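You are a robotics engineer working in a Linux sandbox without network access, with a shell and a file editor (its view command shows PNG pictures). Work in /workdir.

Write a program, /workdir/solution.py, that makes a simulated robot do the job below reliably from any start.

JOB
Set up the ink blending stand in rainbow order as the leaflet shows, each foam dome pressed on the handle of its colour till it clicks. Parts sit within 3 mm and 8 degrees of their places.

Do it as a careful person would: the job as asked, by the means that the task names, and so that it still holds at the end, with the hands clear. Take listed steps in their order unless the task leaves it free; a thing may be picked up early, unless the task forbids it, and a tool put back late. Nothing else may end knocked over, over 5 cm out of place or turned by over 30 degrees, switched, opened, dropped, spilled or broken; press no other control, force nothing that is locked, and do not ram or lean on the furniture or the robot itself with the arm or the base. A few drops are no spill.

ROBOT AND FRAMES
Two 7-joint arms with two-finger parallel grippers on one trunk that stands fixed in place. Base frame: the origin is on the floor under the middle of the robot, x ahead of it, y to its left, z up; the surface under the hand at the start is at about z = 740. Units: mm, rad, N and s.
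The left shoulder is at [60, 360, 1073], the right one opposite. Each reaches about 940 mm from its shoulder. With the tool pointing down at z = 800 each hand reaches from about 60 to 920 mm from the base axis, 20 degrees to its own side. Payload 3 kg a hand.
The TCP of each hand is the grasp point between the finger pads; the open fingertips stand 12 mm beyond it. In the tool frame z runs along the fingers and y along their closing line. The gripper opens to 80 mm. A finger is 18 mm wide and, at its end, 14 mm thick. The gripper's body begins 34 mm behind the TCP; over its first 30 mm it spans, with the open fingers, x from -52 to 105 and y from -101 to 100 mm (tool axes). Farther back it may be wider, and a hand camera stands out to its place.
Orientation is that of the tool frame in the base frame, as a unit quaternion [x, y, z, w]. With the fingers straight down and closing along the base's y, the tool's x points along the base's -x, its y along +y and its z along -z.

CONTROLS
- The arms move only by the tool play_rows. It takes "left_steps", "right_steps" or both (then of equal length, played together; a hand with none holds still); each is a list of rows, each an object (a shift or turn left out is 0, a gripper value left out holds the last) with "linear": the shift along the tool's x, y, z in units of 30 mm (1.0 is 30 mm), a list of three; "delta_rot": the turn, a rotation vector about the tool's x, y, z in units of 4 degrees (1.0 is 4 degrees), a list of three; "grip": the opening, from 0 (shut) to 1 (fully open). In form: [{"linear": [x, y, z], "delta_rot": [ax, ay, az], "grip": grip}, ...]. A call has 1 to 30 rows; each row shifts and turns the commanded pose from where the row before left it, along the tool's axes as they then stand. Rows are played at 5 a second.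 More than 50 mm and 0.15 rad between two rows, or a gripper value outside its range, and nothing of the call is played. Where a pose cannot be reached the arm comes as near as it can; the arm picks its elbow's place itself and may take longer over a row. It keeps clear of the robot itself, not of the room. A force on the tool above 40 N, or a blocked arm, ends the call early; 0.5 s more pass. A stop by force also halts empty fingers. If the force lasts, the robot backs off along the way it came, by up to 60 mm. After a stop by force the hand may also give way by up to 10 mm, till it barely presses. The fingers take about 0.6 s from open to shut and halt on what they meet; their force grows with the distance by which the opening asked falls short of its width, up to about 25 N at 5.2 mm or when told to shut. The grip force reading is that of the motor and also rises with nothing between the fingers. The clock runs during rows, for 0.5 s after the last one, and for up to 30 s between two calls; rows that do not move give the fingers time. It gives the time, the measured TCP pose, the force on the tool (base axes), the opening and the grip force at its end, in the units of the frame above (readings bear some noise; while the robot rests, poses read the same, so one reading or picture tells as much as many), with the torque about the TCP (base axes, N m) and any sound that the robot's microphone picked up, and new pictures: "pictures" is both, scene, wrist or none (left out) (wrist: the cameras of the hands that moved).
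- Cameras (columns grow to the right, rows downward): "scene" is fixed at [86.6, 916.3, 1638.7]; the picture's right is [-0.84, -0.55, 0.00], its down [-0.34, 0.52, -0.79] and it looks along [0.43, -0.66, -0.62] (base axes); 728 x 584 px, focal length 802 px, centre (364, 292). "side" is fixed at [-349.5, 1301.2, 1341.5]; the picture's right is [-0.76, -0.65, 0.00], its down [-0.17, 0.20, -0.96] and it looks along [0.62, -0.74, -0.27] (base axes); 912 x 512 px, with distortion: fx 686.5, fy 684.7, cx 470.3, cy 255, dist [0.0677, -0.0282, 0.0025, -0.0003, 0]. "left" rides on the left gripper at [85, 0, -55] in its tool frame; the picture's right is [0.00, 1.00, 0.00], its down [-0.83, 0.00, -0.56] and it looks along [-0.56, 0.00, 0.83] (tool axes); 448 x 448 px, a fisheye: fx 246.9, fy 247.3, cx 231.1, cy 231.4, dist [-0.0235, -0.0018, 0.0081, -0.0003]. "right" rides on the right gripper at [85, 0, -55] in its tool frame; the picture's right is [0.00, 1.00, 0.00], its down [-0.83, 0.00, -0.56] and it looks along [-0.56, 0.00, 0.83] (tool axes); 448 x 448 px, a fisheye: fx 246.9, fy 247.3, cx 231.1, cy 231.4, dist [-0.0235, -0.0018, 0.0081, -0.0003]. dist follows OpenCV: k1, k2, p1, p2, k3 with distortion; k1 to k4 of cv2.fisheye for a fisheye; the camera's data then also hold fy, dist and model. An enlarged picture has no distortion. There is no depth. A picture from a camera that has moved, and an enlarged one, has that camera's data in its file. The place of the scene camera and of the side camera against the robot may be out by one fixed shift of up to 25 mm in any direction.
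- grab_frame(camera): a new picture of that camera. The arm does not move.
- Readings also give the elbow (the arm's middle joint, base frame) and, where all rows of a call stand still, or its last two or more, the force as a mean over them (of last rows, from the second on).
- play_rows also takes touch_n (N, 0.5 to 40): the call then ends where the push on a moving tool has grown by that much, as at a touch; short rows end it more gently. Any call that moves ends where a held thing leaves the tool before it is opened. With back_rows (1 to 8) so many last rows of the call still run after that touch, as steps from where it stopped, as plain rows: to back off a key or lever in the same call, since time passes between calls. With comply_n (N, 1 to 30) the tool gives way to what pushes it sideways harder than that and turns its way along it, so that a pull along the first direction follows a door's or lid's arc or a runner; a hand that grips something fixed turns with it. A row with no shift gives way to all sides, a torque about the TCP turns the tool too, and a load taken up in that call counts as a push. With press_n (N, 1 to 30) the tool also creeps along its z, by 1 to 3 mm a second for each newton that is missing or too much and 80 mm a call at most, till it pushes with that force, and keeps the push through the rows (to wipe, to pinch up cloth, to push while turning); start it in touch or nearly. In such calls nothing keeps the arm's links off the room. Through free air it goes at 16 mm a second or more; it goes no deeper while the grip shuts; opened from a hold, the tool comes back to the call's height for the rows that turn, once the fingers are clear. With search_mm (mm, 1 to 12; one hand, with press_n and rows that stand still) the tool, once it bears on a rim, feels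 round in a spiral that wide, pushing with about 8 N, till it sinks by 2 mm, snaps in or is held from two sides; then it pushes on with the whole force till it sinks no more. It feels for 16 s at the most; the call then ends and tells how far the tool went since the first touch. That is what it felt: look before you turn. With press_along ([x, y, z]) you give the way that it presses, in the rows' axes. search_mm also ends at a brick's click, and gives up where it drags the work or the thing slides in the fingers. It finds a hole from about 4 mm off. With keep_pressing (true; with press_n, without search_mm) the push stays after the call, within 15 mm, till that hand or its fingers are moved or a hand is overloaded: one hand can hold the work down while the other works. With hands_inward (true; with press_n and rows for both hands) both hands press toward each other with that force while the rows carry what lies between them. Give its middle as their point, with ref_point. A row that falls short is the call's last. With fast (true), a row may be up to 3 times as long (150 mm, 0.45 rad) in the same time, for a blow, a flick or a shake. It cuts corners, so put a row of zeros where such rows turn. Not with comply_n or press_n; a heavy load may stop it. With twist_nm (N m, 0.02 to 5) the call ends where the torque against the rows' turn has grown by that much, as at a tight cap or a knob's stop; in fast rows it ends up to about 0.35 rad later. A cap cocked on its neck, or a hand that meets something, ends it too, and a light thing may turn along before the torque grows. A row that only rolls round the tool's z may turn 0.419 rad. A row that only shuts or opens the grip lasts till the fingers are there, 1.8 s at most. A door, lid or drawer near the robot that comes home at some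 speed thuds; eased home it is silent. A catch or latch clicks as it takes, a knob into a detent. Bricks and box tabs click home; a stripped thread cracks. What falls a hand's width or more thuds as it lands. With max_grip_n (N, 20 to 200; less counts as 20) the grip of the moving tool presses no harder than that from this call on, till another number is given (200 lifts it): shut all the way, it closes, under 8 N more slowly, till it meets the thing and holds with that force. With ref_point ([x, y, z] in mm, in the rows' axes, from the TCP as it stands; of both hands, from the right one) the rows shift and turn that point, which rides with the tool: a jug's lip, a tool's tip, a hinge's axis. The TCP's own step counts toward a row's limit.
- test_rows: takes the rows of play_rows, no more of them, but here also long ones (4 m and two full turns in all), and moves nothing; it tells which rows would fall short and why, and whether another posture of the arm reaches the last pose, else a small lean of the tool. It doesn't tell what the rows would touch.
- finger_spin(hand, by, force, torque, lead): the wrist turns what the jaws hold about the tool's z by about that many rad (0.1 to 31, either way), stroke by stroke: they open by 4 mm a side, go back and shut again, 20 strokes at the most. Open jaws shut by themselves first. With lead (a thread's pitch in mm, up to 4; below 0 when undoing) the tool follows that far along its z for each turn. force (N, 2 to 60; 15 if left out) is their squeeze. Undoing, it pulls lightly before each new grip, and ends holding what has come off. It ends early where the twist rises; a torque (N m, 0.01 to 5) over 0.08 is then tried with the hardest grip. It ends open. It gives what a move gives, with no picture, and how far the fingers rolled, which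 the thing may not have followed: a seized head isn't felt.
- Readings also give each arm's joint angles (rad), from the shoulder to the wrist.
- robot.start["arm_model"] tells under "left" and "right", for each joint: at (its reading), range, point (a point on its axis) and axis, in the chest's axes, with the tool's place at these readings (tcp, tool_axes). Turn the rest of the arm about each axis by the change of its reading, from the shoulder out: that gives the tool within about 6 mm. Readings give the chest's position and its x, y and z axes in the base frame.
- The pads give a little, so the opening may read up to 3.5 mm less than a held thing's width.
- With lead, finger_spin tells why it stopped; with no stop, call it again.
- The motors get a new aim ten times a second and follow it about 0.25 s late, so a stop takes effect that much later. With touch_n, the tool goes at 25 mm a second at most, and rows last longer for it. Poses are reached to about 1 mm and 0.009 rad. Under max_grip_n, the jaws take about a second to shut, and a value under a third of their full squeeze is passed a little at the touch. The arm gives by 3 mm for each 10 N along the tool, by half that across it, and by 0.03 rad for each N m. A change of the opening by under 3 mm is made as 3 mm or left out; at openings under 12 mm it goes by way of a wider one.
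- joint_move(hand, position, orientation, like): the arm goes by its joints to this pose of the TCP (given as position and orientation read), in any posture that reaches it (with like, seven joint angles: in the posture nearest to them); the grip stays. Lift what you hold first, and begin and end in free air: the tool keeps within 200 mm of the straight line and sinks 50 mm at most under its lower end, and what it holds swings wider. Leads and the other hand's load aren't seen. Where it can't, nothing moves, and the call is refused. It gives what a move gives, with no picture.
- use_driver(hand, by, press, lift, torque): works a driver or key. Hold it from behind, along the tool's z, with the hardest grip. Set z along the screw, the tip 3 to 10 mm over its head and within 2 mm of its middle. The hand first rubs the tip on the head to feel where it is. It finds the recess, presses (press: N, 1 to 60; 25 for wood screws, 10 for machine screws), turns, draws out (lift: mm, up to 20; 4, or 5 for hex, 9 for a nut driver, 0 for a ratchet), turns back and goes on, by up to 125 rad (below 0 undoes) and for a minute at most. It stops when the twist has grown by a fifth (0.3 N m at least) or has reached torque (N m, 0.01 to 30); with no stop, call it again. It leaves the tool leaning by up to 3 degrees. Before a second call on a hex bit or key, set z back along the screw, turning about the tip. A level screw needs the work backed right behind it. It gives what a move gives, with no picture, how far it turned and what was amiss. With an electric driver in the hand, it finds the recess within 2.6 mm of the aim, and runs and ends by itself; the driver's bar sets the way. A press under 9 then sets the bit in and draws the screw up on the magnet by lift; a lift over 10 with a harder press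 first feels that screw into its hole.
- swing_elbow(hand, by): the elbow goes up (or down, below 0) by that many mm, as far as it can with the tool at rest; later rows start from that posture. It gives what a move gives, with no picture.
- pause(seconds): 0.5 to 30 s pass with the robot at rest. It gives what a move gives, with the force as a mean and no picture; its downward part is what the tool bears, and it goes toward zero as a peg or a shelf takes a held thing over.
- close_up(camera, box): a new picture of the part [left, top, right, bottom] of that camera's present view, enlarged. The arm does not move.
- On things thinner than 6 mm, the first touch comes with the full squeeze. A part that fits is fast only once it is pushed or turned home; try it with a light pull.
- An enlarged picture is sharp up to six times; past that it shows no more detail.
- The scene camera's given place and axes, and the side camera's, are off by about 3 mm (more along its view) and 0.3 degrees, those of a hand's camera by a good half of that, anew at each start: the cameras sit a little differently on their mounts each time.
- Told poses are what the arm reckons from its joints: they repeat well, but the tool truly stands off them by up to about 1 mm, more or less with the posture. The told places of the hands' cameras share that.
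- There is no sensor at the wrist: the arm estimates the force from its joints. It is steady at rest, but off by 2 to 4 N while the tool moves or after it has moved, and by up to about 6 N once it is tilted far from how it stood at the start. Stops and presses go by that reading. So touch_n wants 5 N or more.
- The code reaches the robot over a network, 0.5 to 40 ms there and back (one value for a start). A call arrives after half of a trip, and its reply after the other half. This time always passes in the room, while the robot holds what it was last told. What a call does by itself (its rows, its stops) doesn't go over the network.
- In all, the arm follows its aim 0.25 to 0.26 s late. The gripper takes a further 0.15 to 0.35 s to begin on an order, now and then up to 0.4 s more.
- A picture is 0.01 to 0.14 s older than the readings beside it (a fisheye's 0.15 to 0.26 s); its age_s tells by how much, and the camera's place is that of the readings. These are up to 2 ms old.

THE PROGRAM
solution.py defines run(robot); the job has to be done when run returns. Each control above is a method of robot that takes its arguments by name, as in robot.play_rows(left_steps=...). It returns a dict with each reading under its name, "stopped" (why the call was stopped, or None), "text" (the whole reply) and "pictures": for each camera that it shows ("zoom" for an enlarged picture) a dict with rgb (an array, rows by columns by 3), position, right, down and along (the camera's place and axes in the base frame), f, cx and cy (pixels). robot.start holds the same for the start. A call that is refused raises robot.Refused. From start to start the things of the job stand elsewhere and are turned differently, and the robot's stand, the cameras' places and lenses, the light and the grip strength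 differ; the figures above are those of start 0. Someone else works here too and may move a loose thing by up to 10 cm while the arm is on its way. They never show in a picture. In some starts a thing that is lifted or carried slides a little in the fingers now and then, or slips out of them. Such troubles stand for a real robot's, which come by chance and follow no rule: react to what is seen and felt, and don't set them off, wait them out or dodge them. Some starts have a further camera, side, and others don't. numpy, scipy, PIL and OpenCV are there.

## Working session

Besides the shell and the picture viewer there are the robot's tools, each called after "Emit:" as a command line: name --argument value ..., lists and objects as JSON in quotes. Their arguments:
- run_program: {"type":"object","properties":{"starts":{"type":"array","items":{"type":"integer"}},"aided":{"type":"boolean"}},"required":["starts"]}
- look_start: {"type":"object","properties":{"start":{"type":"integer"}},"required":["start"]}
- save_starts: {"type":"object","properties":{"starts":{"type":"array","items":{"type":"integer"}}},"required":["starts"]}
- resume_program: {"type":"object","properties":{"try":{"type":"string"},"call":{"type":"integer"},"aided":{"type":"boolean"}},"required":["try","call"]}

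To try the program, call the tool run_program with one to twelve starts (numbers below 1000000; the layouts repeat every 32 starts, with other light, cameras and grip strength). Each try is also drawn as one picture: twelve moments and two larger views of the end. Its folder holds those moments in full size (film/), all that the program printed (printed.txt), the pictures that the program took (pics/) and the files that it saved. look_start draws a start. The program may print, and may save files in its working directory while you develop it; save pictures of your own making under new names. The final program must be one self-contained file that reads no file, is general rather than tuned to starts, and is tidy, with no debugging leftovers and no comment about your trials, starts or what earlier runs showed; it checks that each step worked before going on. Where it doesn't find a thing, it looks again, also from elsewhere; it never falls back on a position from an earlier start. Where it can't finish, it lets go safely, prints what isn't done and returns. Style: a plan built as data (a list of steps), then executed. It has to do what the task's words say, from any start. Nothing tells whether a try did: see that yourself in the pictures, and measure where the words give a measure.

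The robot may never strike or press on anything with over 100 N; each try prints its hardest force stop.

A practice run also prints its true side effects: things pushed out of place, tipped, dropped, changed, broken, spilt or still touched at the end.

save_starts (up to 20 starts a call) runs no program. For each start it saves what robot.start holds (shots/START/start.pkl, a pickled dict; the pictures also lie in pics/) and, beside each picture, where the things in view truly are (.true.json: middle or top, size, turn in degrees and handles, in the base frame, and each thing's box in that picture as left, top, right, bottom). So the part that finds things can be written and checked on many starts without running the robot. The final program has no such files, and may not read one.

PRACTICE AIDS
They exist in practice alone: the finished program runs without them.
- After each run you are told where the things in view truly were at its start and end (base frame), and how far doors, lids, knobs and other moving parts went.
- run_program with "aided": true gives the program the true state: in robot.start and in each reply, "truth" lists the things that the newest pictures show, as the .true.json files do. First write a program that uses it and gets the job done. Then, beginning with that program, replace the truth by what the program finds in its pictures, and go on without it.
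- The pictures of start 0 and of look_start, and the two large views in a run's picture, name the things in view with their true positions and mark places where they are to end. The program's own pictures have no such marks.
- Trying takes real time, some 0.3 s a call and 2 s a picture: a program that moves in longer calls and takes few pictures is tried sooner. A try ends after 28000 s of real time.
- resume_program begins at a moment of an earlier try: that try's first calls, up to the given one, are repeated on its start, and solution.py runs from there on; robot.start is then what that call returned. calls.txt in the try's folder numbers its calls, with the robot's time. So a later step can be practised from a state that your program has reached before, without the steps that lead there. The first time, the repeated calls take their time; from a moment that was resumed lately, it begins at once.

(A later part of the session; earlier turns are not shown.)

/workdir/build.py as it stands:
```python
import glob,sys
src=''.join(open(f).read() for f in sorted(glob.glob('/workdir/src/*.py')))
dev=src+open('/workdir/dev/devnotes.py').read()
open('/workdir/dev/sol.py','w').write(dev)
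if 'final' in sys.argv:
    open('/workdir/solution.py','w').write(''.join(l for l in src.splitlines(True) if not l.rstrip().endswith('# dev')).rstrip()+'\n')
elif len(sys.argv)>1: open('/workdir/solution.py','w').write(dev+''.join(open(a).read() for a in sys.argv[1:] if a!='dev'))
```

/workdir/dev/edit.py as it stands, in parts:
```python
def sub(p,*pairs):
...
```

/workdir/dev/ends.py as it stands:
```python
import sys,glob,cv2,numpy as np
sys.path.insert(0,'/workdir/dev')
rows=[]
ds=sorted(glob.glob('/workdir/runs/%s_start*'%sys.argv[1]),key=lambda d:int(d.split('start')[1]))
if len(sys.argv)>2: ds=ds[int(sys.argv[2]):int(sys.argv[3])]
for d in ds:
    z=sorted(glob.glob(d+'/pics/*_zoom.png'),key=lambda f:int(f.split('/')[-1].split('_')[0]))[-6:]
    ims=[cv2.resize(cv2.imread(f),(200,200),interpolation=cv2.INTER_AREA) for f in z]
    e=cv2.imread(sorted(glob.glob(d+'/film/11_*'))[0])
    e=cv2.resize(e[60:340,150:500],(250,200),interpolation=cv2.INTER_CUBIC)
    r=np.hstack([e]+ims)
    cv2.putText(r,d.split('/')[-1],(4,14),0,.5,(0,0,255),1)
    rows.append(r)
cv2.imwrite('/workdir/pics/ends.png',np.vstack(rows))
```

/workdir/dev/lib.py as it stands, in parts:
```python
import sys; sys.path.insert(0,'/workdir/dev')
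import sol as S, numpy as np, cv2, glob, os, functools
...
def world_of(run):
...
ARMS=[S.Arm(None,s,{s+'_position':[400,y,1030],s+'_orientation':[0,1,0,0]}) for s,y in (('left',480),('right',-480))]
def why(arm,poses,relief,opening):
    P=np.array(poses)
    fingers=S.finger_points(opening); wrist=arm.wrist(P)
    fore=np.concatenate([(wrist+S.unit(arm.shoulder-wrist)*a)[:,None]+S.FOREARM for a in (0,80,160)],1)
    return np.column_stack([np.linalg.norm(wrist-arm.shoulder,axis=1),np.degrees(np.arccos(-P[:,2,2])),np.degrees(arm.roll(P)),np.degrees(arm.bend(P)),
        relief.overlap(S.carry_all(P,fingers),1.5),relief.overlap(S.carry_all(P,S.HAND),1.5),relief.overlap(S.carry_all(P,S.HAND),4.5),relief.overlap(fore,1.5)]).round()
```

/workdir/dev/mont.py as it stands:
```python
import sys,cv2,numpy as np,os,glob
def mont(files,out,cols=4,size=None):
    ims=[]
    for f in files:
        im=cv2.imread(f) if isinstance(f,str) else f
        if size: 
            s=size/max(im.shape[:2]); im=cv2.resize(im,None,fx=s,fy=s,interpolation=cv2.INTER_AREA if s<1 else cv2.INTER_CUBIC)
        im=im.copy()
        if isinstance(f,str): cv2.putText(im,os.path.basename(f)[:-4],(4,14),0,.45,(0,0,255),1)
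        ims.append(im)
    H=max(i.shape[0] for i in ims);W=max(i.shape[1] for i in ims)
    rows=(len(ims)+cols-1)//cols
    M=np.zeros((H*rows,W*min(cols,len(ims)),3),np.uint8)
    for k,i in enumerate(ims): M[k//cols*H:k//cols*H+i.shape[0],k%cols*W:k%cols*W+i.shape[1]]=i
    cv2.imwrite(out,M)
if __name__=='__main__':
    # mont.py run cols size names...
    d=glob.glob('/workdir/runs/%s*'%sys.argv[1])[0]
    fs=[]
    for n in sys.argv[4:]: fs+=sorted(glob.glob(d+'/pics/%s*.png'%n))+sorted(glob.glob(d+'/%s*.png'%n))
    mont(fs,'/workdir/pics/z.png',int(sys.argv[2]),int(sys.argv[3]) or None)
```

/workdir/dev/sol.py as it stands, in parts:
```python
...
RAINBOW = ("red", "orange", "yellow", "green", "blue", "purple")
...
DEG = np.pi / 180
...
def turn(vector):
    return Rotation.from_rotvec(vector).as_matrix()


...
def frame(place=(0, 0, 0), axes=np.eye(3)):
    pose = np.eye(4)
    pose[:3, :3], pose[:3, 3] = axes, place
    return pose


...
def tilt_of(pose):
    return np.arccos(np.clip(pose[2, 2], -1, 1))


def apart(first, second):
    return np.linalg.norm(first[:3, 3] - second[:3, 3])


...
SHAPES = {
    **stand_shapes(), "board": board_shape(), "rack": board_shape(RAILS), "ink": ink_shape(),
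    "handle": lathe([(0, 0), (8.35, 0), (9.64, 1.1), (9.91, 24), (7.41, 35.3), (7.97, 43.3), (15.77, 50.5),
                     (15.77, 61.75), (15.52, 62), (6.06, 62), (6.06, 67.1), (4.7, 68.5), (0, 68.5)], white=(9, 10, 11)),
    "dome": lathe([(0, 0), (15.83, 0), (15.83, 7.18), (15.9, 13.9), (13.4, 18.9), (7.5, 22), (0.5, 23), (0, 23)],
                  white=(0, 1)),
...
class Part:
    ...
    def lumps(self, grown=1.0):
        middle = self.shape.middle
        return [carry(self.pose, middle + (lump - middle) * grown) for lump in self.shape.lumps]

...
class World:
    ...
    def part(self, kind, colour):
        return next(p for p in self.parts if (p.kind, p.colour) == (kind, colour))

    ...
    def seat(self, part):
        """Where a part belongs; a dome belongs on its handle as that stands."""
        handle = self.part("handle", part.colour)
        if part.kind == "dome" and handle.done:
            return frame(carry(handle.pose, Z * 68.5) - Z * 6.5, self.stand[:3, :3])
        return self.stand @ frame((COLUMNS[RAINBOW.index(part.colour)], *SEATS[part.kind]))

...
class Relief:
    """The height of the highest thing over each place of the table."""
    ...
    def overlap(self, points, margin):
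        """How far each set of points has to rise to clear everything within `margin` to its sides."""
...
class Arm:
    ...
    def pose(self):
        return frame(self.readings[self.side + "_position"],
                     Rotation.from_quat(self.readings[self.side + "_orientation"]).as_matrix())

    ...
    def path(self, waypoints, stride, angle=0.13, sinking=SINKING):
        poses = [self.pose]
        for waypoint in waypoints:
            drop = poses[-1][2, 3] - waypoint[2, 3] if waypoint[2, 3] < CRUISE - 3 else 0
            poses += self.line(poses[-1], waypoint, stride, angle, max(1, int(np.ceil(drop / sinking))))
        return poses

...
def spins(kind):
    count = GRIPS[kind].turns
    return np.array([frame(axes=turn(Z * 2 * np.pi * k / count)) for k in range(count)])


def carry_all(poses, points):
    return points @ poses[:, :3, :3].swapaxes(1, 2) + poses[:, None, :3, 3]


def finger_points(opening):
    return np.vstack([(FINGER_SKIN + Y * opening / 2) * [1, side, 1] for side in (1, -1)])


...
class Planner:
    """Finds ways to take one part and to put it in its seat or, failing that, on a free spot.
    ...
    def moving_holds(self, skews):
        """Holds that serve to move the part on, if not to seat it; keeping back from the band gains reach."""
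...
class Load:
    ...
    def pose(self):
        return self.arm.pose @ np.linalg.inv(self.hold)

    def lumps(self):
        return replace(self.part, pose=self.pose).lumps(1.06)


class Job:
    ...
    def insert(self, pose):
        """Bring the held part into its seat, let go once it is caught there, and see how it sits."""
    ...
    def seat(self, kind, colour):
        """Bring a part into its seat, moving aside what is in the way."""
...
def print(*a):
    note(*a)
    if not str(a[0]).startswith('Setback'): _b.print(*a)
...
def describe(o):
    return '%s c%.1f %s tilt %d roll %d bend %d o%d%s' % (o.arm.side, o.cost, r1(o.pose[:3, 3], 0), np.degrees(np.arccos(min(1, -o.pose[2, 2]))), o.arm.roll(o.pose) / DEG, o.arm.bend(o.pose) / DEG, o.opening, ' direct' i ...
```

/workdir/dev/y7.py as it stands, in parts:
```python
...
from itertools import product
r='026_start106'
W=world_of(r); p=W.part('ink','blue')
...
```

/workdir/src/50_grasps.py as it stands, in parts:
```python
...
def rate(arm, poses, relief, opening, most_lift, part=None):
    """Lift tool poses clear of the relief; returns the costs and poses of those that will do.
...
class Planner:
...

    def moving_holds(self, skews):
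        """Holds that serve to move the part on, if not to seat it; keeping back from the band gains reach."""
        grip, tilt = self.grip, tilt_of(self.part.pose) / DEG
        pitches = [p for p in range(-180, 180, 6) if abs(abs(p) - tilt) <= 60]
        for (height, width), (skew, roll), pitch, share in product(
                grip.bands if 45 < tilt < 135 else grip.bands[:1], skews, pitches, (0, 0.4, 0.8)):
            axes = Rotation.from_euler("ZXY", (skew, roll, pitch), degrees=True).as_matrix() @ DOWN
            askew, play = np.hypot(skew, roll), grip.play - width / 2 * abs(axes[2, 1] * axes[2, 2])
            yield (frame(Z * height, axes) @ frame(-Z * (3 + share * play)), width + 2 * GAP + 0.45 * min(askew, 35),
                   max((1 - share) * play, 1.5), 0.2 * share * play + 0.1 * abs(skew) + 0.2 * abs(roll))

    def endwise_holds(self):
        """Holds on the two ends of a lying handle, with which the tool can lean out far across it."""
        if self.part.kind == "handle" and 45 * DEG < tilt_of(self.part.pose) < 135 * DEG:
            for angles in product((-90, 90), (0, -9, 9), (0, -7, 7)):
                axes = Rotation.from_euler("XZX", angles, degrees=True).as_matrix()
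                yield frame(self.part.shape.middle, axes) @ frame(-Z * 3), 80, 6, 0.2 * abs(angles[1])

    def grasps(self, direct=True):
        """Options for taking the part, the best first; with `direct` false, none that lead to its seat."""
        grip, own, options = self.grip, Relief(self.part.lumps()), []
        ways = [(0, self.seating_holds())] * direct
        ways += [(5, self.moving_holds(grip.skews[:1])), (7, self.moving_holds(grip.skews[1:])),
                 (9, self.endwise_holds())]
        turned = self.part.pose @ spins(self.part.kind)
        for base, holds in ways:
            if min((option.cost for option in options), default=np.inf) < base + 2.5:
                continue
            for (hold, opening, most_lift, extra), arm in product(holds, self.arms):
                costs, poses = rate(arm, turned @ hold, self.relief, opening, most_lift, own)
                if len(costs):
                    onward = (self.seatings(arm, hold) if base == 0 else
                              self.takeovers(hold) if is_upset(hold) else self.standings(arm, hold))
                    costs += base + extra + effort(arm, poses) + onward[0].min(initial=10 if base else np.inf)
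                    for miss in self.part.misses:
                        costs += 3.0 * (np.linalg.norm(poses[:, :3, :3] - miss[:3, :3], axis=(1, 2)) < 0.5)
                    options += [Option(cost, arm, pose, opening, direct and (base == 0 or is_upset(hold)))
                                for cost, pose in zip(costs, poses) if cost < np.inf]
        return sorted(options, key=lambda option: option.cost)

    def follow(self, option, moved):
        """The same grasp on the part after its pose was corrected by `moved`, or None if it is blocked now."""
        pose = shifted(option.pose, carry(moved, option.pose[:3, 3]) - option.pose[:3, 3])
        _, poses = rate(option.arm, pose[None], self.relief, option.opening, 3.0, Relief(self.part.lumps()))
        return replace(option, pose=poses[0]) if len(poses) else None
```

```bash
cd /workdir && cat > dev/y8.py <<'EOF'
from lib import *
import time
from itertools import product
from scipy.spatial.transform import Rotation
r='026_start106'
W=world_of(r); p=W.part('ink','blue')
for q in W.parts:
    if q.kind=='ink' and q is not p and S.RAINBOW.index(q.colour)<4: q.pose=W.seat(q); q.done=True
yaw=np.arctan2(p.pose[1,0],p.pose[0,0])
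p.pose=S.frame((922,-480.5,740),S.turn(S.Z*yaw))
P=S.Planner(W,ARMS,p); own=S.Relief(p.lumps()); turned=p.pose@S.spins('ink')
arm=ARMS[1]
print(S.SHAPES['ink'].lumps[0].min(0),S.SHAPES['ink'].lumps[0].max(0),len(S.SHAPES['ink'].lumps))
for skew,roll in ((-32,0),(-20,0),(0,0),(20,0),(32,0),(45,0),(45,15),(45,-15),(32,15),(32,-15),(-32,15),(-32,-15)):
    print(skew,roll)
    for hold,opening,most,extra in P.moving_holds([(skew,roll)]):
        ps=turned@hold
        w=why(arm,ps,P.relief,opening)
        for k in range(4):
            if w[k,0]<724 and abs(w[k,2])<160 and w[k,1] in (36,37,38,39,48,49,50,51):
                pts=S.carry_all(ps[k:k+1],np.vstack([S.HAND,S.finger_points(opening)]))
                print('   ',w[k],'most %.1f'%most,'own %.1f'%own.overlap(pts,1.5)[0],ps[k][:3,3])
EOF
cd dev && python3 y8.py
```

```text
[-18. -18.   0.] [18.   18.   24.15] 1
-32 0
    [707.  48. -13.   8.   1.  47.  58. -49.] most 15.0 own 25.9 [ 919.97 -481.41  754.01]
    [702.  48. -13.   7.  -3.  33.  43. -53.] most 9.0 own 21.9 [ 915.9  -483.23  758.02]
    [697.  48. -13.   6.  -7.  24.  29. -57.] most 3.0 own 17.9 [ 911.83 -485.06  762.04]
    [716.  36. -13.  27.   1.  66.  71. -76.] most 15.0 own 4.0 [ 920.39 -481.22  754.43]
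    [712.  36. -13.  25.  -4.  56.  61. -81.] most 9.0 own -0.9 [ 917.17 -482.66  759.28]
    [708.  36. -13.  23.  -9.  36.  46. -86.] most 3.0 own -5.7 [ 913.95 -484.1   764.14]
-20 0
    [718.  48.  -1.  22.   1.  26.  26. -62.] most 15.0 own 25.9 [ 920.2  -481.81  754.01]
    [721.  48. -91.  27.   1. 241. 241. -64.] most 15.0 own 25.9 [ 920.69 -478.7   754.01]
    [714.  48.  -1.  20.  -3.  22.  22. -66.] most 9.0 own 21.9 [ 916.6  -484.44  758.02]
    [717.  48. -91.  23.  -3. 237. 237. -68.] most 9.0 own 21.9 [ 918.06 -475.1   758.02]
    [711.  48.  -0.  18.  -7.  18.  18. -70.] most 3.0 own 17.9 [ 913.   -487.07  762.04]
    [713.  48. -91.  21.  -7. 233. 233. -72.] most 3.0 own 17.9 [ 915.43 -471.5   762.04]
    [720.  36.  -1.  39.  -9.  -6.  10. -96.] most 3.0 own -5.7 [ 914.88 -485.7   764.14]
    [723.  36. -91.  40.  -9. 223. 223. -98.] most 3.0 own -5.7 [ 916.8  -473.38  764.14]
    [723.  36.  89.  40.  -9. 223. 223. -98.] most 3.0 own -9.1 [ 916.8  -473.38  764.14]
    [721.  48.  89.  27.   1. 241. 241. -64.] most 15.0 own 0.7 [ 920.69 -478.7   754.01]
    [717.  48.  89.  23.  -3. 237. 237. -68.] most 9.0 own -3.3 [ 918.06 -475.1   758.02]
    [713.  48.  89.  21.  -7. 233. 233. -72.] most 3.0 own -7.3 [ 915.43 -471.5   762.04]
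0 0
    [703.  48. -71.   4.   1. 216. 219. -42.] most 15.0 own 25.9 [ 920.15 -479.26  754.01]
    [698.  48. -71.   3.  -3. 207. 212. -46.] most 9.0 own 21.9 [ 916.45 -476.77  758.02]
    [693.  48. -71.   1.  -7. 200. 200. -50.] most 3.0 own 17.9 [ 912.74 -474.29  762.04]
    [712.  36. -71.  22.   1. 219. 219. -71.] most 15.0 own 4.0 [ 920.54 -479.52  754.43]
    [708.  36. -71.  21.  -4. 209. 214. -76.] most 9.0 own -0.9 [ 917.61 -477.55  759.28]
    [704.  36. -71.  19.  -9. 203. 204. -81.] most 3.0 own -5.7 [ 914.68 -475.59  764.14]
    [712.  36. 109.  22.   1. 219. 219. -71.] most 15.0 own 0.6 [ 920.54 -479.52  754.43]
    [708.  36. 109.  21.  -4. 209. 214. -76.] most 9.0 own -4.3 [ 917.61 -477.55  759.28]
    [704.  36. 109.  19.  -9. 203. 204. -81.] most 3.0 own -9.1 [ 914.68 -475.59  764.14]
    [703.  48. 109.   4.   1. 216. 219. -42.] most 15.0 own 0.7 [ 920.15 -479.26  754.01]
    [698.  48. 109.   3.  -3. 207. 212. -46.] most 9.0 own -3.3 [ 916.45 -476.77  758.02]
    [693.  48. 109.   1.  -7. 200. 200. -50.] most 3.0 own -7.3 [ 912.74 -474.29  762.04]
20 0
    [700.  48. -51.  -3.   1. 161. 167. -18.] most 15.0 own 25.9 [ 919.84 -479.97  754.01]
    [694.  48. -51.  -4.  -3. 147. 152. -22.] most 9.0 own 21.9 [ 915.51 -478.9   758.02]
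    [689.  48. -51.  -5.  -7. 138. 143. -26.] most 3.0 own 17.9 [ 911.18 -477.83  762.04]
    [706.  36. -51.  15.   1. 170. 175. -59.] most 15.0 own 4.0 [ 920.29 -480.08  754.43]
    [701.  36. -51.  14.  -4. 160. 165. -64.] most 9.0 own -0.9 [ 916.86 -479.23  759.28]
    [696.  36. -51.  13.  -9. 150. 155. -69.] most 3.0 own -5.7 [ 913.44 -478.39  764.14]
    [706.  36. 129.  15.   1. 170. 175. -59.] most 15.0 own 0.6 [ 920.29 -480.08  754.43]
    [701.  36. 129.  14.  -4. 160. 165. -64.] most 9.0 own -4.3 [ 916.86 -479.23  759.28]
    [696.  36. 129.  13.  -9. 150. 155. -69.] most 3.0 own -9.1 [ 913.44 -478.39  764.14]
    [700.  48. 129.  -3.   1. 161. 167. -18.] most 15.0 own 0.7 [ 919.84 -479.97  754.01]
    [694.  48. 129.  -4.  -3. 147. 152. -22.] most 9.0 own -3.3 [ 915.51 -478.9   758.02]
    [689.  48. 129.  -5.  -7. 138. 143. -26.] most 3.0 own -7.3 [ 911.18 -477.83  762.04]
32 0
    [700.  48. -39.  -3.   1. 120. 125. -18.] most 15.0 own 25.9 [ 919.77 -480.43  754.01]
    [694.  48. -39.  -4.  -3. 111. 116. -22.] most 9.0 own 21.9 [ 915.32 -480.28  758.02]
    [689.  48. -39.  -5.  -7.  96. 101. -26.] most 3.0 own 17.9 [ 910.86 -480.14  762.04]
    [706.  36. -39.  15.   1. 134. 139. -59.] most 15.0 own 4.0 [ 920.24 -480.44  754.43]
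    [701.  36. -39.  14.  -4. 124. 129. -64.] most 9.0 own -0.9 [ 916.71 -480.33  759.28]
    [696.  36. -39.  13.  -9. 114. 119. -69.] most 3.0 own -5.7 [ 913.19 -480.21  764.14]
    [706.  36. 141.  15.   1. 134. 139. -59.] most 15.0 own 0.6 [ 920.24 -480.44  754.43]
    [701.  36. 141.  14.  -4. 124. 129. -64.] most 9.0 own -4.3 [ 916.71 -480.33  759.28]
    [696.  36. 141.  13.  -9. 114. 119. -69.] most 3.0 own -9.1 [ 913.19 -480.21  764.14]
    [700.  48. 141.  -3.   1. 120. 125. -18.] most 15.0 own 0.7 [ 919.77 -480.43  754.01]
    [694.  48. 141.  -4.  -3. 111. 116. -22.] most 9.0 own -3.3 [ 915.32 -480.28  758.02]
    [689.  48. 141.  -5.  -7.  96. 101. -26.] most 3.0 own -7.3 [ 910.86 -480.14  762.04]
45 0
    [701.  48. -26.   1.   1.  89.  94. -33.] most 15.0 own 25.9 [ 919.81 -480.93  754.01]
    [696.  48. -26.  -1.  -3.  74.  80. -37.] most 9.0 own 21.9 [ 915.44 -481.79  758.02]
    [690.  48. -26.  -2.  -7.  65.  70. -41.] most 3.0 own 17.9 [ 911.06 -482.65  762.04]
    [709.  36. -26.  19.   1.  97. 108. -66.] most 15.0 own 4.0 [ 920.27 -480.84  754.43]
    [704.  36. -26.  17.  -4.  87.  98. -71.] most 9.0 own -0.9 [ 916.81 -481.52  759.28]
    [700.  36. -26.  16.  -9.  77.  82. -76.] most 3.0 own -5.7 [ 913.35 -482.2   764.14]
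    [709.  36. 154.  19.   1.  97. 108. -66.] most 15.0 own 0.6 [ 920.27 -480.84  754.43]
    [704.  36. 154.  17.  -4.  87.  98. -71.] most 9.0 own -4.3 [ 916.81 -481.52  759.28]
    [700.  36. 154.  16.  -9.  77.  82. -76.] most 3.0 own -9.1 [ 913.35 -482.2   764.14]
    [701.  48. 154.   1.   1.  89.  94. -33.] most 15.0 own 0.7 [ 919.81 -480.93  754.01]
    [696.  48. 154.  -1.  -3.  74.  80. -37.] most 9.0 own -3.3 [ 915.44 -481.79  758.02]
    [690.  48. 154.  -2.  -7.  65.  70. -41.] most 3.0 own -7.3 [ 911.06 -482.65  762.04]
45 15
    [706.  50. -33.   6.  12.  64.  69. -46.] most 12.0 own 28.2 [ 919.91 -481.44  753.94]
    [702.  50. -32.   5.   9.  55.  61. -49.] most 7.2 own 25.1 [ 916.58 -482.94  757.04]
    [698.  50. -32.   4.   6.  47.  52. -52.] most 2.4 own 22.0 [ 913.24 -484.45  760.14]
    [719.  39. -31.  30.  12.  78.  83. -76.] most 11.4 own 12.0 [ 920.39 -481.46  754.34]
    [716.  39. -31.  27.   8.  69.  74. -80.] most 6.8 own 8.5 [ 917.95 -482.91  757.9 ]
    [713.  39. -30.  26.   5.  60.  65. -83.] most 2.3 own 4.9 [ 915.52 -484.36  761.45]
    [703.  39. 159.  11.  12. 124. 129. -50.] most 11.4 own 12.0 [ 920.15 -480.22  754.34]
    [699.  39. 159.  10.   8. 115. 121. -53.] most 6.8 own 8.5 [ 917.34 -479.81  757.9 ]
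    [696.  39. 159.   9.   5. 107. 112. -57.] most 2.3 own 4.9 [ 914.54 -479.39  761.45]
45 -15
    [700.  50. -19.  -5.  12. 110. 116. -12.] most 12.0 own 28.2 [ 919.71 -480.42  753.94]
    [696.  50. -19.  -6.   9. 102. 107. -15.] most 7.2 own 25.1 [ 916.06 -480.29  757.04]
    [691.  50. -19.  -7.   6.  92.  97. -18.] most 2.4 own 22.0 [ 912.4  -480.17  760.14]
    [703.  39. -21.  11.  12. 124. 129. -50.] most 11.4 own 12.0 [ 920.15 -480.22  754.34]
    [699.  39. -21.  10.   8. 115. 121. -53.] most 6.8 own 8.5 [ 917.34 -479.81  757.9 ]
    [696.  39. -21.   9.   5. 107. 112. -57.] most 2.3 own 4.9 [ 914.54 -479.39  761.45]
    [719.  39. 149.  30.  12.  78.  83. -76.] most 11.4 own 12.0 [ 920.39 -481.46  754.34]
    [716.  39. 149.  27.   8.  69.  74. -80.] most 6.8 own 8.5 [ 917.95 -482.91  757.9 ]
    [713.  39. 150.  26.   5.  60.  65. -83.] most 2.3 own 4.9 [ 915.52 -484.36  761.45]
    [706.  50. 147.   6.  12.  64.  69. -46.] most 12.0 own 12.2 [ 919.91 -481.44  753.94]
    [702.  50. 148.   5.   9.  55.  61. -49.] most 7.2 own 9.1 [ 916.58 -482.94  757.04]
    [698.  50. 148.   4.   6.  47.  52. -52.] most 2.4 own 6.0 [ 913.24 -484.45  760.14]
32 15
    [700.  50. -46.  -2.  12.  98. 103. -29.] most 12.0 own 28.2 [ 919.75 -480.95  753.94]
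    [696.  50. -45.  -3.   9.  87.  92. -32.] most 7.2 own 25.1 [ 916.17 -481.66  757.04]
    [692.  50. -45.  -4.   6.  78.  84. -35.] most 2.4 own 22.0 [ 912.58 -482.37  760.14]
    [709.  39. -44.  18.  12. 109. 117. -64.] most 11.4 own 12.0 [ 920.22 -481.07  754.34]
    [706.  39. -44.  17.   8. 100. 108. -68.] most 6.8 own 8.5 [ 917.52 -481.93  757.9 ]
    [703.  39. -44.  16.   5.  91.  96. -71.] most 2.3 own 4.9 [ 914.82 -482.8   761.45]
    [705.  39. 146.  12.  12. 162. 167. -54.] most 11.4 own 12.0 [ 920.26 -479.81  754.34]
    [701.  39. 146.  11.   8. 158. 163. -58.] most 6.8 own 8.5 [ 917.62 -478.78  757.9 ]
    [697.  39. 146.  11.   5. 149. 154. -61.] most 2.3 own 4.9 [ 914.98 -477.74  761.45]
    [700.  50. 148.  -5.  12. 153. 158. -13.] most 12.0 own 12.2 [ 919.79 -479.91  753.94]
    [696.  50. 148.  -6.   9. 139. 145. -16.] most 7.2 own 9.1 [ 916.25 -478.96  757.04]
    [691.  50. 148.  -7.   6. 131. 136. -19.] most 2.4 own 6.0 [ 912.72 -478.02  760.14]
32 -15
    [700.  50. -32.  -5.  12. 153. 158. -13.] most 12.0 own 28.2 [ 919.79 -479.91  753.94]
    [696.  50. -32.  -6.   9. 139. 145. -16.] most 7.2 own 25.1 [ 916.25 -478.96  757.04]
    [691.  50. -32.  -7.   6. 131. 136. -19.] most 2.4 own 22.0 [ 912.72 -478.02  760.14]
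    [705.  39. -34.  12.  12. 162. 167. -54.] most 11.4 own 12.0 [ 920.26 -479.81  754.34]
    [701.  39. -34.  11.   8. 158. 163. -58.] most 6.8 own 8.5 [ 917.62 -478.78  757.9 ]
    [697.  39. -34.  11.   5. 149. 154. -61.] most 2.3 own 4.9 [ 914.98 -477.74  761.45]
    [709.  39. 136.  18.  12. 109. 117. -64.] most 11.4 own 12.0 [ 920.22 -481.07  754.34]
    [706.  39. 136.  17.   8. 100. 108. -68.] most 6.8 own 8.5 [ 917.52 -481.93  757.9 ]
    [703.  39. 136.  16.   5.  91.  96. -71.] most 2.3 own 4.9 [ 914.82 -482.8   761.45]
    [700.  50. 134.  -2.  12.  98. 103. -29.] most 12.0 own 12.2 [ 919.75 -480.95  753.94]
    [696.  50. 135.  -3.   9.  87.  92. -32.] most 7.2 own 9.1 [ 916.17 -481.66  757.04]
    [692.  50. 135.  -4.   6.  78.  84. -35.] most 2.4 own 6.0 [ 912.58 -482.37  760.14]
-32 15
    [719.  50. -20.  22.  12.  28.  33. -60.] most 12.0 own 28.2 [ 920.18 -481.89  753.94]
    [ 718.   50. -110.   21.   12.  215.  215.  -60.] most 12.0 own 28.2 [ 920.61 -478.68  753.94]
    [716.  50. -19.  20.   9.  25.  25. -63.] most 7.2 own 25.1 [ 917.27 -484.1   757.04]
    [ 715.   50. -110.   19.    9.  212.  215.  -63.] most 7.2 own 25.1 [ 918.4  -475.77  757.04]
    [713.  50. -19.  18.   6.  22.  22. -66.] most 2.4 own 22.0 [ 914.35 -486.32  760.14]
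    [ 712.   50. -110.   17.    6.  212.  215.  -66.] most 2.4 own 22.0 [ 916.18 -472.85  760.14]
    [ 719.   39. -108.   29.   12.  198.  206.  -76.] most 11.4 own 12.0 [ 920.71 -479.15  754.34]
    [ 716.   39. -108.   27.    8.  203.  203.  -79.] most 6.8 own 8.5 [ 918.75 -477.1   757.9 ]
    [ 713.   39. -108.   26.    5.  199.  202.  -83.] most 2.3 own 4.9 [ 916.79 -475.05  761.45]
-32 -15
    [700.  50.  -6.  -2.  12.  72.  77. -28.] most 12.0 own 28.2 [ 919.75 -480.94  753.94]
    [696.  50.  -6.  -3.   9.  64.  69. -31.] most 7.2 own 25.1 [ 916.16 -481.64  757.04]
    [692.  50.  -6.  -4.   6.  55.  61. -35.] most 2.4 own 22.0 [ 912.57 -482.34  760.14]
    [704.  39.  -8.  12.  12.  86.  93. -54.] most 11.4 own 12.0 [ 920.13 -480.65  754.34]
    [701.  39.  -8.  11.   8.  77.  84. -57.] most 6.8 own 8.5 [ 917.31 -480.87  757.9 ]
    [697.  39.  -8.  10.   5.  68.  76. -61.] most 2.3 own 4.9 [ 914.48 -481.1   761.45]
    [719.  39.  72.  29.  12. 198. 206. -76.] most 11.4 own 12.0 [ 920.71 -479.15  754.34]
    [716.  39.  72.  27.   8. 203. 203. -79.] most 6.8 own 8.5 [ 918.75 -477.1   757.9 ]
    [713.  39.  72.  26.   5. 199. 202. -83.] most 2.3 own 4.9 [ 916.79 -475.05  761.45]
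    [718.  50.  70.  21.  12. 215. 215. -60.] most 12.0 own 12.2 [ 920.61 -478.68  753.94]
    [715.  50.  70.  19.   9. 212. 215. -63.] most 7.2 own 9.1 [ 918.4  -475.77  757.04]
    [712.  50.  70.  17.   6. 212. 215. -66.] most 2.4 own 6.0 [ 916.18 -472.85  760.14]
```

```bash
cd /workdir && cat dev/edit.py; cat > /tmp/e1.py <<'EOF'
import sys; sys.path.insert(0,'/workdir/dev')
from edit import sub
sub('50_grasps.py',
('''    def moving_holds(self, skews):
        """Holds that serve to move the part on, if not to seat it; keeping back from the band gains reach."""
        grip, tilt = self.grip, tilt_of(self.part.pose) / DEG
        pitches = [p for p in range(-180, 180, 6) if abs(abs(p) - tilt) <= 60]
        for (height, width), (skew, roll), pitch, share in product(
                grip.bands if 45 < tilt < 135 else grip.bands[:1], skews, pitches, (0, 0.4, 0.8)):
''','''    def moving_holds(self, skews, step=6, shares=(0, 0.4, 0.8)):
        """Holds that serve to move the part on, if not to seat it; keeping back from the band gains reach."""
        grip, tilt = self.grip, tilt_of(self.part.pose) / DEG
        pitches = [p for p in range(-180, 180, step) if abs(abs(p) - tilt) <= 60]
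        for (height, width), (skew, roll), pitch, share in product(
                grip.bands if 45 < tilt < 135 else grip.bands[:1], skews, pitches, shares):
'''),
('''    def endwise_holds(self):''','''    def tight_holds(self):
        """Moving holds in finer steps, for a part that can be got at through a narrow gap only."""
        (first, low), (last, high) = np.min(self.grip.skews, 0), np.max(self.grip.skews, 0)
        skews = product(range(first, last + 1, 3), np.linspace(low, high, 7))
        return self.moving_holds(skews, 3, (0.6, 0.9))

    def endwise_holds(self):'''),
('''                 (9, self.endwise_holds())]
''','''                 (9, self.endwise_holds()), (13, self.tight_holds())]
        arms = [arm for arm in self.arms if np.linalg.norm(self.part.middle - arm.shoulder) < 990]
'''),
('''in product(holds, self.arms):
                costs, poses = rate(arm, turned''','''in product(holds, arms):
                costs, poses = rate(arm, turned'''))
EOF
python3 /tmp/e1.py && python3 build.py && cat > dev/y9.py <<'EOF'
from lib import *
import time
rng=np.random.default_rng(0)
runs={int(r.split('start')[1])%32:os.path.basename(r) for r in sorted(glob.glob('/workdir/runs/02[2-6]_*')) if not '023_' in r}
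for lay in (10,11,13,21):
    W=world_of(runs[lay])
    p=max((q for q in W.parts if q.kind=='ink'),key=lambda q:min(np.linalg.norm(q.middle-a.shoulder) for a in ARMS))
    for q in W.parts:
        if q.kind=='ink' and S.RAINBOW.index(q.colour)<S.RAINBOW.index(p.colour): q.pose=W.seat(q); q.done=True
    yaw=np.arctan2(p.pose[1,0],p.pose[0,0]); c=p.pose[:3,3]*[1,1,0]+S.Z*740
    print(lay,p,c)
    for k in range(6):
        d=np.array([(0,0,0),(2,0,-2),(4,0,-1),(2,3,0),(2,-3,0),(6,0,0)][k])
        p.pose=S.frame(c+d,S.turn(S.Z*(yaw+rng.normal()*0.04)))
        t=time.time(); g=S.Planner(W,ARMS,p).grasps()
        print('  ',d,len(g),'%.1fs'%(time.time()-t),g and (S.describe(g[0]),(np.linalg.inv(p.pose)@g[0].pose)[:3,1]))
EOF
cd dev && python3 y9.py
```

```text
def sub(p,*pairs):
    p='/workdir/src/'+p
    s=open(p).read()
    for a,b in pairs:
        if isinstance(a,tuple): a=s[s.index(a[0]):s.index(a[1],s.index(a[0])) if a[1] else None]
        assert s.count(a)==1,(p,a,s.count(a))
        s=s.replace(a,b)
    open(p,'w').write(s)
10 blue ink [ 922.17 -479.03  740.  ]
   [0 0 0] 11 12.8s ('right c25.7 [915.0, -484.0, 763.0] tilt 37 roll 14 bend 33 o53', array([ 0.14,  0.98, -0.17]))
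   [ 2  0 -2] 1 10.7s ('right c29.7 [916.0, -484.0, 762.0] tilt 36 roll 3 bend 31 o55', array([ 0.29,  0.95, -0.09]))
   [ 4  0 -1] 3 11.0s ('right c26.7 [919.0, -483.0, 764.0] tilt 37 roll 10 bend 29 o55', array([ 0.24,  0.96, -0.17]))
   [2 3 0] 3 10.5s ('right c26.2 [917.0, -481.0, 763.0] tilt 37 roll 11 bend 29 o54', array([ 0.19,  0.97, -0.17]))
   [ 2 -3  0] 10 11.4s ('right c25.1 [917.0, -486.0, 763.0] tilt 37 roll 10 bend 28 o54', array([ 0.19,  0.97, -0.17]))
   [6 0 0] 1 11.1s ('right c27.0 [921.0, -483.0, 764.0] tilt 37 roll 9 bend 29 o55', array([ 0.24,  0.96, -0.17]))
11 red ink [ 907.4  -513.08  740.  ]
   [0 0 0] 71 2.8s ('right c15.3 [903.0, -515.0, 761.0] tilt 36 roll -9 bend 23 o62', array([ 0.53,  0.85, -0.  ]))
   [ 2  0 -2] 294 11.2s ('right c15.6 [901.0, -517.0, 762.0] tilt 35 roll -10 bend 22 o62', array([ 0.53,  0.85, -0.  ]))
   [ 4  0 -1] 331 11.5s ('right c15.8 [904.0, -516.0, 762.0] tilt 36 roll 0 bend 20 o57', array([ 0.34,  0.93, -0.14]))
   [2 3 0] 50 2.8s ('right c15.3 [902.0, -513.0, 763.0] tilt 36 roll -1 bend 18 o57', array([ 0.34,  0.93, -0.14]))
   [ 2 -3  0] 87 3.0s ('right c15.1 [904.0, -518.0, 761.0] tilt 35 roll -14 bend 20 o62', array([ 0.53,  0.85, -0.  ]))
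   [6 0 0] 353 12.8s ('right c15.8 [905.0, -516.0, 764.0] tilt 35 roll -12 bend 22 o62', array([ 0.53,  0.85, -0.  ]))
13 yellow ink [ 888.82 -534.29  740.  ]
   [0 0 0] 824 14.1s ('right c15.5 [885.0, -537.0, 761.0] tilt 35 roll 3 bend 31 o62', array([ 0.53,  0.85, -0.  ]))
   [ 2  0 -2] 439 19.8s ('right c16.0 [887.0, -536.0, 758.0] tilt 29 roll -4 bend 32 o63', array([0.71, 0.71, 0.  ]))
   [ 4  0 -1] 532 13.9s ('right c16.2 [888.0, -537.0, 761.0] tilt 36 roll -6 bend 22 o63', array([0.71, 0.71, 0.  ]))
   [2 3 0] 616 13.1s ('right c15.6 [887.0, -533.0, 760.0] tilt 29 roll -5 bend 30 o63', array([0.71, 0.71, 0.  ]))
   [ 2 -3  0] 897 14.8s ('right c15.8 [884.0, -539.0, 763.0] tilt 30 roll -32 bend 22 o57', array([0.93, 0.34, 0.14]))
   [6 0 0] 544 13.2s ('right c16.3 [890.0, -537.0, 761.0] tilt 36 roll -4 bend 24 o63', array([0.71, 0.71, 0.  ]))
21 blue ink [ 923.97 -512.55  740.  ]
   [0 0 0] 163 3.0s ('right c13.2 [919.0, -512.0, 760.0] tilt 36 roll -39 bend 16 o52', array([ 0.98,  0.17, -0.  ]))
   [ 2  0 -2] 136 2.7s ('right c13.5 [919.0, -511.0, 763.0] tilt 29 roll -48 bend 27 o48', array([ 1., -0.,  0.]))
   [ 4  0 -1] 115 2.6s ('right c14.0 [919.0, -512.0, 763.0] tilt 36 roll -40 bend 16 o52', array([ 0.98,  0.17, -0.  ]))
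   [2 3 0] 137 2.7s ('right c13.6 [917.0, -509.0, 764.0] tilt 36 roll -37 bend 15 o52', array([ 0.98,  0.17, -0.  ]))
   [ 2 -3  0] 147 3.3s ('right c13.7 [917.0, -514.0, 764.0] tilt 36 roll -41 bend 15 o52', array([ 0.98,  0.17, -0.  ]))
   [6 0 0] 120 3.7s ('right c14.4 [921.0, -512.0, 764.0] tilt 36 roll -39 bend 17 o52', array([ 0.98,  0.17, -0.  ]))
```

```bash
cd /workdir && cat > /tmp/e2.py <<'EOF'
import sys; sys.path.insert(0,'/workdir/dev')
from edit import sub
sub('50_grasps.py',
('(13, self.tight_holds())','(15, self.tight_holds())'),
('''        return replace(option, pose=poses[0]) if len(poses) else None
''','''        if len(poses):
            return replace(option, pose=poses[0])
        return option if apart(pose, option.pose) < 2 else None
'''))
EOF
python3 /tmp/e2.py && python3 build.py dev && cat dev/odd.sh
```

```text
#!/bin/bash
for d in runs/$1_start*; do echo "== $d snaps $(grep -c snap $d/log.txt) $(tail -1 $d/log.txt | cut -c1-100)"; grep -n "Setback\|leant\|ASIDE\|    stand\|taken\|out of reach\|False \[\|refused\|nudge [^01]\|pressed [23]\|studied.*False\|thud" $d/log.txt | sed 's/did not get there: stopped in row [0-9]* ([a-z]* hand)//; s/; the commanded.*//; s/  */ /g' | cut -c1-${2:-100} | head -${3:-16}; done
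```

Emit:
run_program --starts '[106,138,170,139]'

```text
start 106: the program ran to its end; ended at 937 s after 668 calls; force stops 0; side effects: none; picture: runs/027_start106/film.png
truly, at the start (base frame, mm): blending stand middle [625.0, -190.0, 754.0], turned -90.0 degrees; blending ink middle [603.0, -632.0, 757.0], turned 78.0 degrees; blending handle middle [620.0, 112.0, 783.0], turned 158.0 degrees; blending ink middle [673.0, -572.0, 761.0], turned -90.0 degrees; blending handle middle [892.0, 100.0, 774.0], turned 88.0 degrees; blending ink middle [735.0, -317.0, 752.0], turned -88.0 degrees; blending handle middle [638.0, 198.0, 783.0], turned -4.0 degrees; blending ink middle [673.0, -428.0, 761.0], turned -97.0 degrees; blending handle middle [778.0, -62.0, 774.0], turned 49.0 degrees; blending ink middle [923.0, -479.0, 752.0], turned -125.0 degrees; blending handle middle [677.0, 120.0, 783.0], turned -90.0 degrees; blending ink middle [618.0, -521.0, 761.0], turned 25.0 degrees; blending handle middle [720.0, 9.0, 783.0], turned -77.0 degrees; foam dome middle [520.0, -388.0, 751.0], turned -48.0 degrees; foam dome middle [690.0, 275.0, 751.0], turned -153.0 degrees; foam dome middle [505.0, -565.0, 751.0], turned 47.0 degrees
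truly, at the end (base frame, mm): blending stand middle [627.0, -190.0, 754.0], turned -90.0 degrees; blending ink middle [594.0, -59.0, 762.0], turned 180.0 degrees; blending handle middle [662.0, -60.0, 782.0], turned 145.0 degrees; blending ink middle [593.0, -111.0, 762.0], turned -90.0 degrees; blending handle middle [662.0, -112.0, 782.0], turned 120.0 degrees; blending ink middle [592.0, -163.0, 762.0], turned 0.0 degrees; blending handle middle [661.0, -164.0, 782.0], turned -23.0 degrees; blending ink middle [592.0, -216.0, 762.0], turned -90.0 degrees; blending handle middle [661.0, -216.0, 782.0], turned 59.0 degrees; blending ink middle [592.0, -268.0, 762.0], turned 180.0 degrees; blending handle middle [660.0, -268.0, 782.0], turned -111.0 degrees; blending ink middle [592.0, -320.0, 762.0], turned 90.0 degrees; blending handle middle [661.0, -320.0, 782.0], turned -95.0 degrees; foam dome middle [662.0, -60.0, 822.0], turned -20.0 degrees; foam dome middle [662.0, -112.0, 822.0], turned 180.0 degrees; foam dome middle [661.0, -164.0, 822.0], turned 61.0 degrees
All parts are in their places.

start 138: the program ran to its end; ended at 862 s after 654 calls; force stops 0; side effects: none; picture: runs/027_start138/film.png
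truly, at the start (base frame, mm): blending stand middle [625.0, -190.0, 754.0], turned -90.0 degrees; blending ink middle [603.0, -632.0, 757.0], turned 78.0 degrees; blending handle middle [620.0, 112.0, 783.0], turned 158.0 degrees; blending ink middle [673.0, -572.0, 761.0], turned -90.0 degrees; blending handle middle [892.0, 100.0, 774.0], turned 88.0 degrees; blending ink middle [735.0, -317.0, 752.0], turned -88.0 degrees; blending handle middle [638.0, 198.0, 783.0], turned -4.0 degrees; blending ink middle [673.0, -428.0, 761.0], turned -97.0 degrees; blending handle middle [778.0, -62.0, 774.0], turned 49.0 degrees; blending ink middle [923.0, -479.0, 752.0], turned -125.0 degrees; blending handle middle [677.0, 120.0, 783.0], turned -90.0 degrees; blending ink middle [618.0, -521.0, 761.0], turned 25.0 degrees; blending handle middle [720.0, 9.0, 783.0], turned -77.0 degrees; foam dome middle [520.0, -388.0, 751.0], turned -48.0 degrees; foam dome middle [690.0, 275.0, 751.0], turned -153.0 degrees; foam dome middle [505.0, -565.0, 751.0], turned 47.0 degrees
truly, at the end (base frame, mm): blending stand middle [625.0, -190.0, 754.0], turned -90.0 degrees; blending ink middle [591.0, -59.0, 762.0], turned 180.0 degrees; blending handle middle [659.0, -59.0, 782.0], turned 142.0 degrees; blending ink middle [591.0, -112.0, 762.0], turned -90.0 degrees; blending handle middle [659.0, -112.0, 782.0], turned 125.0 degrees; blending ink middle [591.0, -164.0, 762.0], turned 0.0 degrees; blending handle middle [659.0, -164.0, 782.0], turned -33.0 degrees; blending ink middle [592.0, -215.0, 762.0], turned -90.0 degrees; blending handle middle [659.0, -216.0, 782.0], turned 64.0 degrees; blending ink middle [590.0, -268.0, 762.0], turned -90.0 degrees; blending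 handle middle [659.0, -268.0, 782.0], turned -119.0 degrees; blending ink middle [591.0, -319.0, 762.0], turned 91.0 degrees; blending handle middle [659.0, -320.0, 782.0], turned -97.0 degrees; foam dome middle [659.0, -59.0, 822.0], turned -23.0 degrees; foam dome middle [659.0, -112.0, 822.0], turned 178.0 degrees; foam dome middle [659.0, -164.0, 822.0], turned 61.0 degrees
All parts are in their places.

start 170: the program ran to its end; ended at 906 s after 690 calls; force stops 0; side effects: none; picture: runs/027_start170/film.png
truly, at the start (base frame, mm): blending stand middle [625.0, -190.0, 754.0], turned -90.0 degrees; blending ink middle [603.0, -632.0, 757.0], turned 78.0 degrees; blending handle middle [620.0, 112.0, 783.0], turned 158.0 degrees; blending ink middle [673.0, -572.0, 761.0], turned -90.0 degrees; blending handle middle [892.0, 100.0, 774.0], turned 88.0 degrees; blending ink middle [735.0, -317.0, 752.0], turned -88.0 degrees; blending handle middle [638.0, 198.0, 783.0], turned -4.0 degrees; blending ink middle [673.0, -428.0, 761.0], turned -97.0 degrees; blending handle middle [778.0, -62.0, 774.0], turned 49.0 degrees; blending ink middle [923.0, -479.0, 752.0], turned -125.0 degrees; blending handle middle [677.0, 120.0, 783.0], turned -90.0 degrees; blending ink middle [618.0, -521.0, 761.0], turned 25.0 degrees; blending handle middle [720.0, 9.0, 783.0], turned -77.0 degrees; foam dome middle [520.0, -388.0, 751.0], turned -48.0 degrees; foam dome middle [690.0, 275.0, 751.0], turned -153.0 degrees; foam dome middle [505.0, -565.0, 751.0], turned 47.0 degrees
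truly, at the end (base frame, mm): blending stand middle [625.0, -190.0, 754.0], turned -90.0 degrees; blending ink middle [592.0, -59.0, 762.0], turned -180.0 degrees; blending handle middle [659.0, -59.0, 782.0], turned 145.0 degrees; blending ink middle [591.0, -111.0, 762.0], turned -90.0 degrees; blending handle middle [659.0, -112.0, 782.0], turned 120.0 degrees; blending ink middle [591.0, -164.0, 762.0], turned 0.0 degrees; blending handle middle [659.0, -164.0, 782.0], turned -22.0 degrees; blending ink middle [591.0, -216.0, 762.0], turned -89.0 degrees; blending handle middle [659.0, -216.0, 782.0], turned 63.0 degrees; blending ink middle [591.0, -268.0, 762.0], turned -90.0 degrees; blending handle middle [659.0, -267.0, 782.0], turned -118.0 degrees; blending ink middle [591.0, -320.0, 762.0], turned 88.0 degrees; blending handle middle [659.0, -319.0, 782.0], turned -100.0 degrees; foam dome middle [659.0, -59.0, 822.0], turned -19.0 degrees; foam dome middle [659.0, -112.0, 822.0], turned -167.0 degrees; foam dome middle [659.0, -164.0, 822.0], turned 53.0 degrees
All parts are in their places.

start 139: the program ran to its end; ended at 926 s after 707 calls; force stops 0; side effects: none; picture: runs/027_start139/film.png
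truly, at the start (base frame, mm): blending stand middle [625.0, -190.0, 754.0], turned -90.0 degrees; blending ink middle [907.0, -515.0, 752.0], turned -126.0 degrees; blending handle middle [628.0, 114.0, 783.0], turned 8.0 degrees; blending ink middle [673.0, -572.0, 761.0], turned -90.0 degrees; blending handle middle [740.0, 292.0, 774.0], turned 105.0 degrees; blending ink middle [714.0, -700.0, 752.0], turned -113.0 degrees; blending handle middle [704.0, 202.0, 783.0], turned 76.0 degrees; blending ink middle [673.0, -428.0, 761.0], turned -97.0 degrees; blending handle middle [767.0, 39.0, 783.0], turned 48.0 degrees; blending ink middle [730.0, -290.0, 752.0], turned 173.0 degrees; blending handle middle [623.0, 181.0, 783.0], turned -113.0 degrees; blending ink middle [704.0, -497.0, 761.0], turned -43.0 degrees; blending handle middle [915.0, 132.0, 774.0], turned -86.0 degrees; foam dome middle [600.0, -568.0, 760.0], turned -90.0 degrees; foam dome middle [739.0, -41.0, 751.0], turned -9.0 degrees; foam dome middle [569.0, -395.0, 760.0], turned 7.0 degrees
truly, at the end (base frame, mm): blending stand middle [625.0, -190.0, 754.0], turned -90.0 degrees; blending ink middle [591.0, -60.0, 762.0], turned -90.0 degrees; blending handle middle [659.0, -60.0, 782.0], turned -7.0 degrees; blending ink middle [591.0, -112.0, 762.0], turned 89.0 degrees; blending handle middle [659.0, -112.0, 782.0], turned 74.0 degrees; blending ink middle [592.0, -164.0, 762.0], turned -90.0 degrees; blending handle middle [659.0, -164.0, 782.0], turned 54.0 degrees; blending ink middle [592.0, -216.0, 762.0], turned -90.0 degrees; blending handle middle [659.0, -216.0, 782.0], turned 53.0 degrees; blending ink middle [590.0, -269.0, 762.0], turned -90.0 degrees; blending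 handle middle [659.0, -268.0, 782.0], turned -133.0 degrees; blending ink middle [591.0, -320.0, 762.0], turned 0.0 degrees; blending handle middle [659.0, -320.0, 782.0], turned -67.0 degrees; foam dome middle [659.0, -60.0, 822.0], turned -43.0 degrees; foam dome middle [659.0, -112.0, 822.0], turned -55.0 degrees; foam dome middle [659.0, -164.0, 822.0], turned 21.0 degrees
All parts are in their places.
```

```bash
cd /workdir; bash dev/odd.sh 027 120 12; for s in 106 138 170; do grep -A7 "^blue ink" runs/027_start$s/log.txt | head -10 | cut -c1-130; done; python3 dev/ends.py 027
```

```text
== runs/027_start106 snaps 6 All parts are in their places.
83: out of reach: right c2.7 [333.0, -356.0, 767.0] tilt 0 roll 112 bend -5 o48 direct
== runs/027_start138 snaps 6 All parts are in their places.
== runs/027_start139 snaps 6 All parts are in their places.
== runs/027_start170 snaps 6 All parts are in their places.
blue ink  t 148.3 q3 [-0.4, 0.1] real 234
    grasp right c17.8 [915.0, -484.0, 765.0] tilt 35 roll 12 bend 28 o53
    seen blue ink [921.8, -479.9, 739.2] tilt 0.6 sup 1.0 moved 1.3
    grasp right c25.9 [914.0, -484.0, 763.0] tilt 37 roll 10 bend 27 o54
    seen blue ink [920.8, -480.3, 738.4] tilt 4.6 sup 0.63 moved 1.4
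    studied blue ink [929.0, -480.0, 749.0] 3 sup [1.0] ([921.8, -480.7, 751.9], [-0.01, -0.0, 1.0])
    grasp right c18.9 [915.0, -485.0, 763.0] tilt 37 roll 11 bend 32 o53
    seen blue ink [922.1, -479.9, 739.4] tilt 0.6 sup 1.0 moved 0.9
--
blue ink  t 246.9 q3 [-0.4, -0.3] real 393
blue ink  t 150.7 q3 [-0.4, 0.0] real 234
    grasp right c19.5 [917.0, -482.0, 764.0] tilt 35 roll 11 bend 30 o53
    seen blue ink [923.0, -479.0, 740.7] tilt 0.7 sup 1.0 moved 1.7
    grasp right c26.3 [916.0, -484.0, 764.0] tilt 37 roll 13 bend 31 o53
    seen blue ink [921.4, -480.0, 740.0] tilt 4.3 sup 0.77 moved 2.0
    shut 35.7 37.2 at [-0.0, -0.2, 2.5]
    hold [9.5, 2.2, 26.4] [11.9, 2.1, 24.9] axis [-41.1, -5.0] was [10.0, 2.8, 25.3] sup 0.97 w 35.7
    place standings right c5.7 [400.0, -406.0, 779.0] tilt 46 roll 53 bend 26 o0
--
blue ink  t 209.8 q3 [-0.4, -0.3] real 336
blue ink  t 140.6 q3 [-0.5, 0.1] real 222
    grasp right c18.6 [916.0, -484.0, 766.0] tilt 39 roll 0 bend 27 o57
    seen blue ink [922.6, -478.2, 740.7] tilt 0.3 sup 0.94 moved 2.3
    grasp right c26.1 [914.0, -484.0, 766.0] tilt 39 roll -1 bend 29 o57
    seen blue ink [930.7, -475.4, 737.5] tilt 1.6 sup 0.5 moved 9.2
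    studied blue ink [896.0, -500.0, 765.0] 3 sup [0.95] ([922.4, -478.9, 753.3], [-0.0, -0.0, 1.0])
    grasp right c19.0 [916.0, -483.0, 764.0] tilt 37 roll 11 bend 32 o53
    seen blue ink [923.4, -478.0, 740.4] tilt 1.0 sup 1.0 moved 1.5
--
blue ink  t 240.5 q3 [-0.5, -0.2] real 376
```

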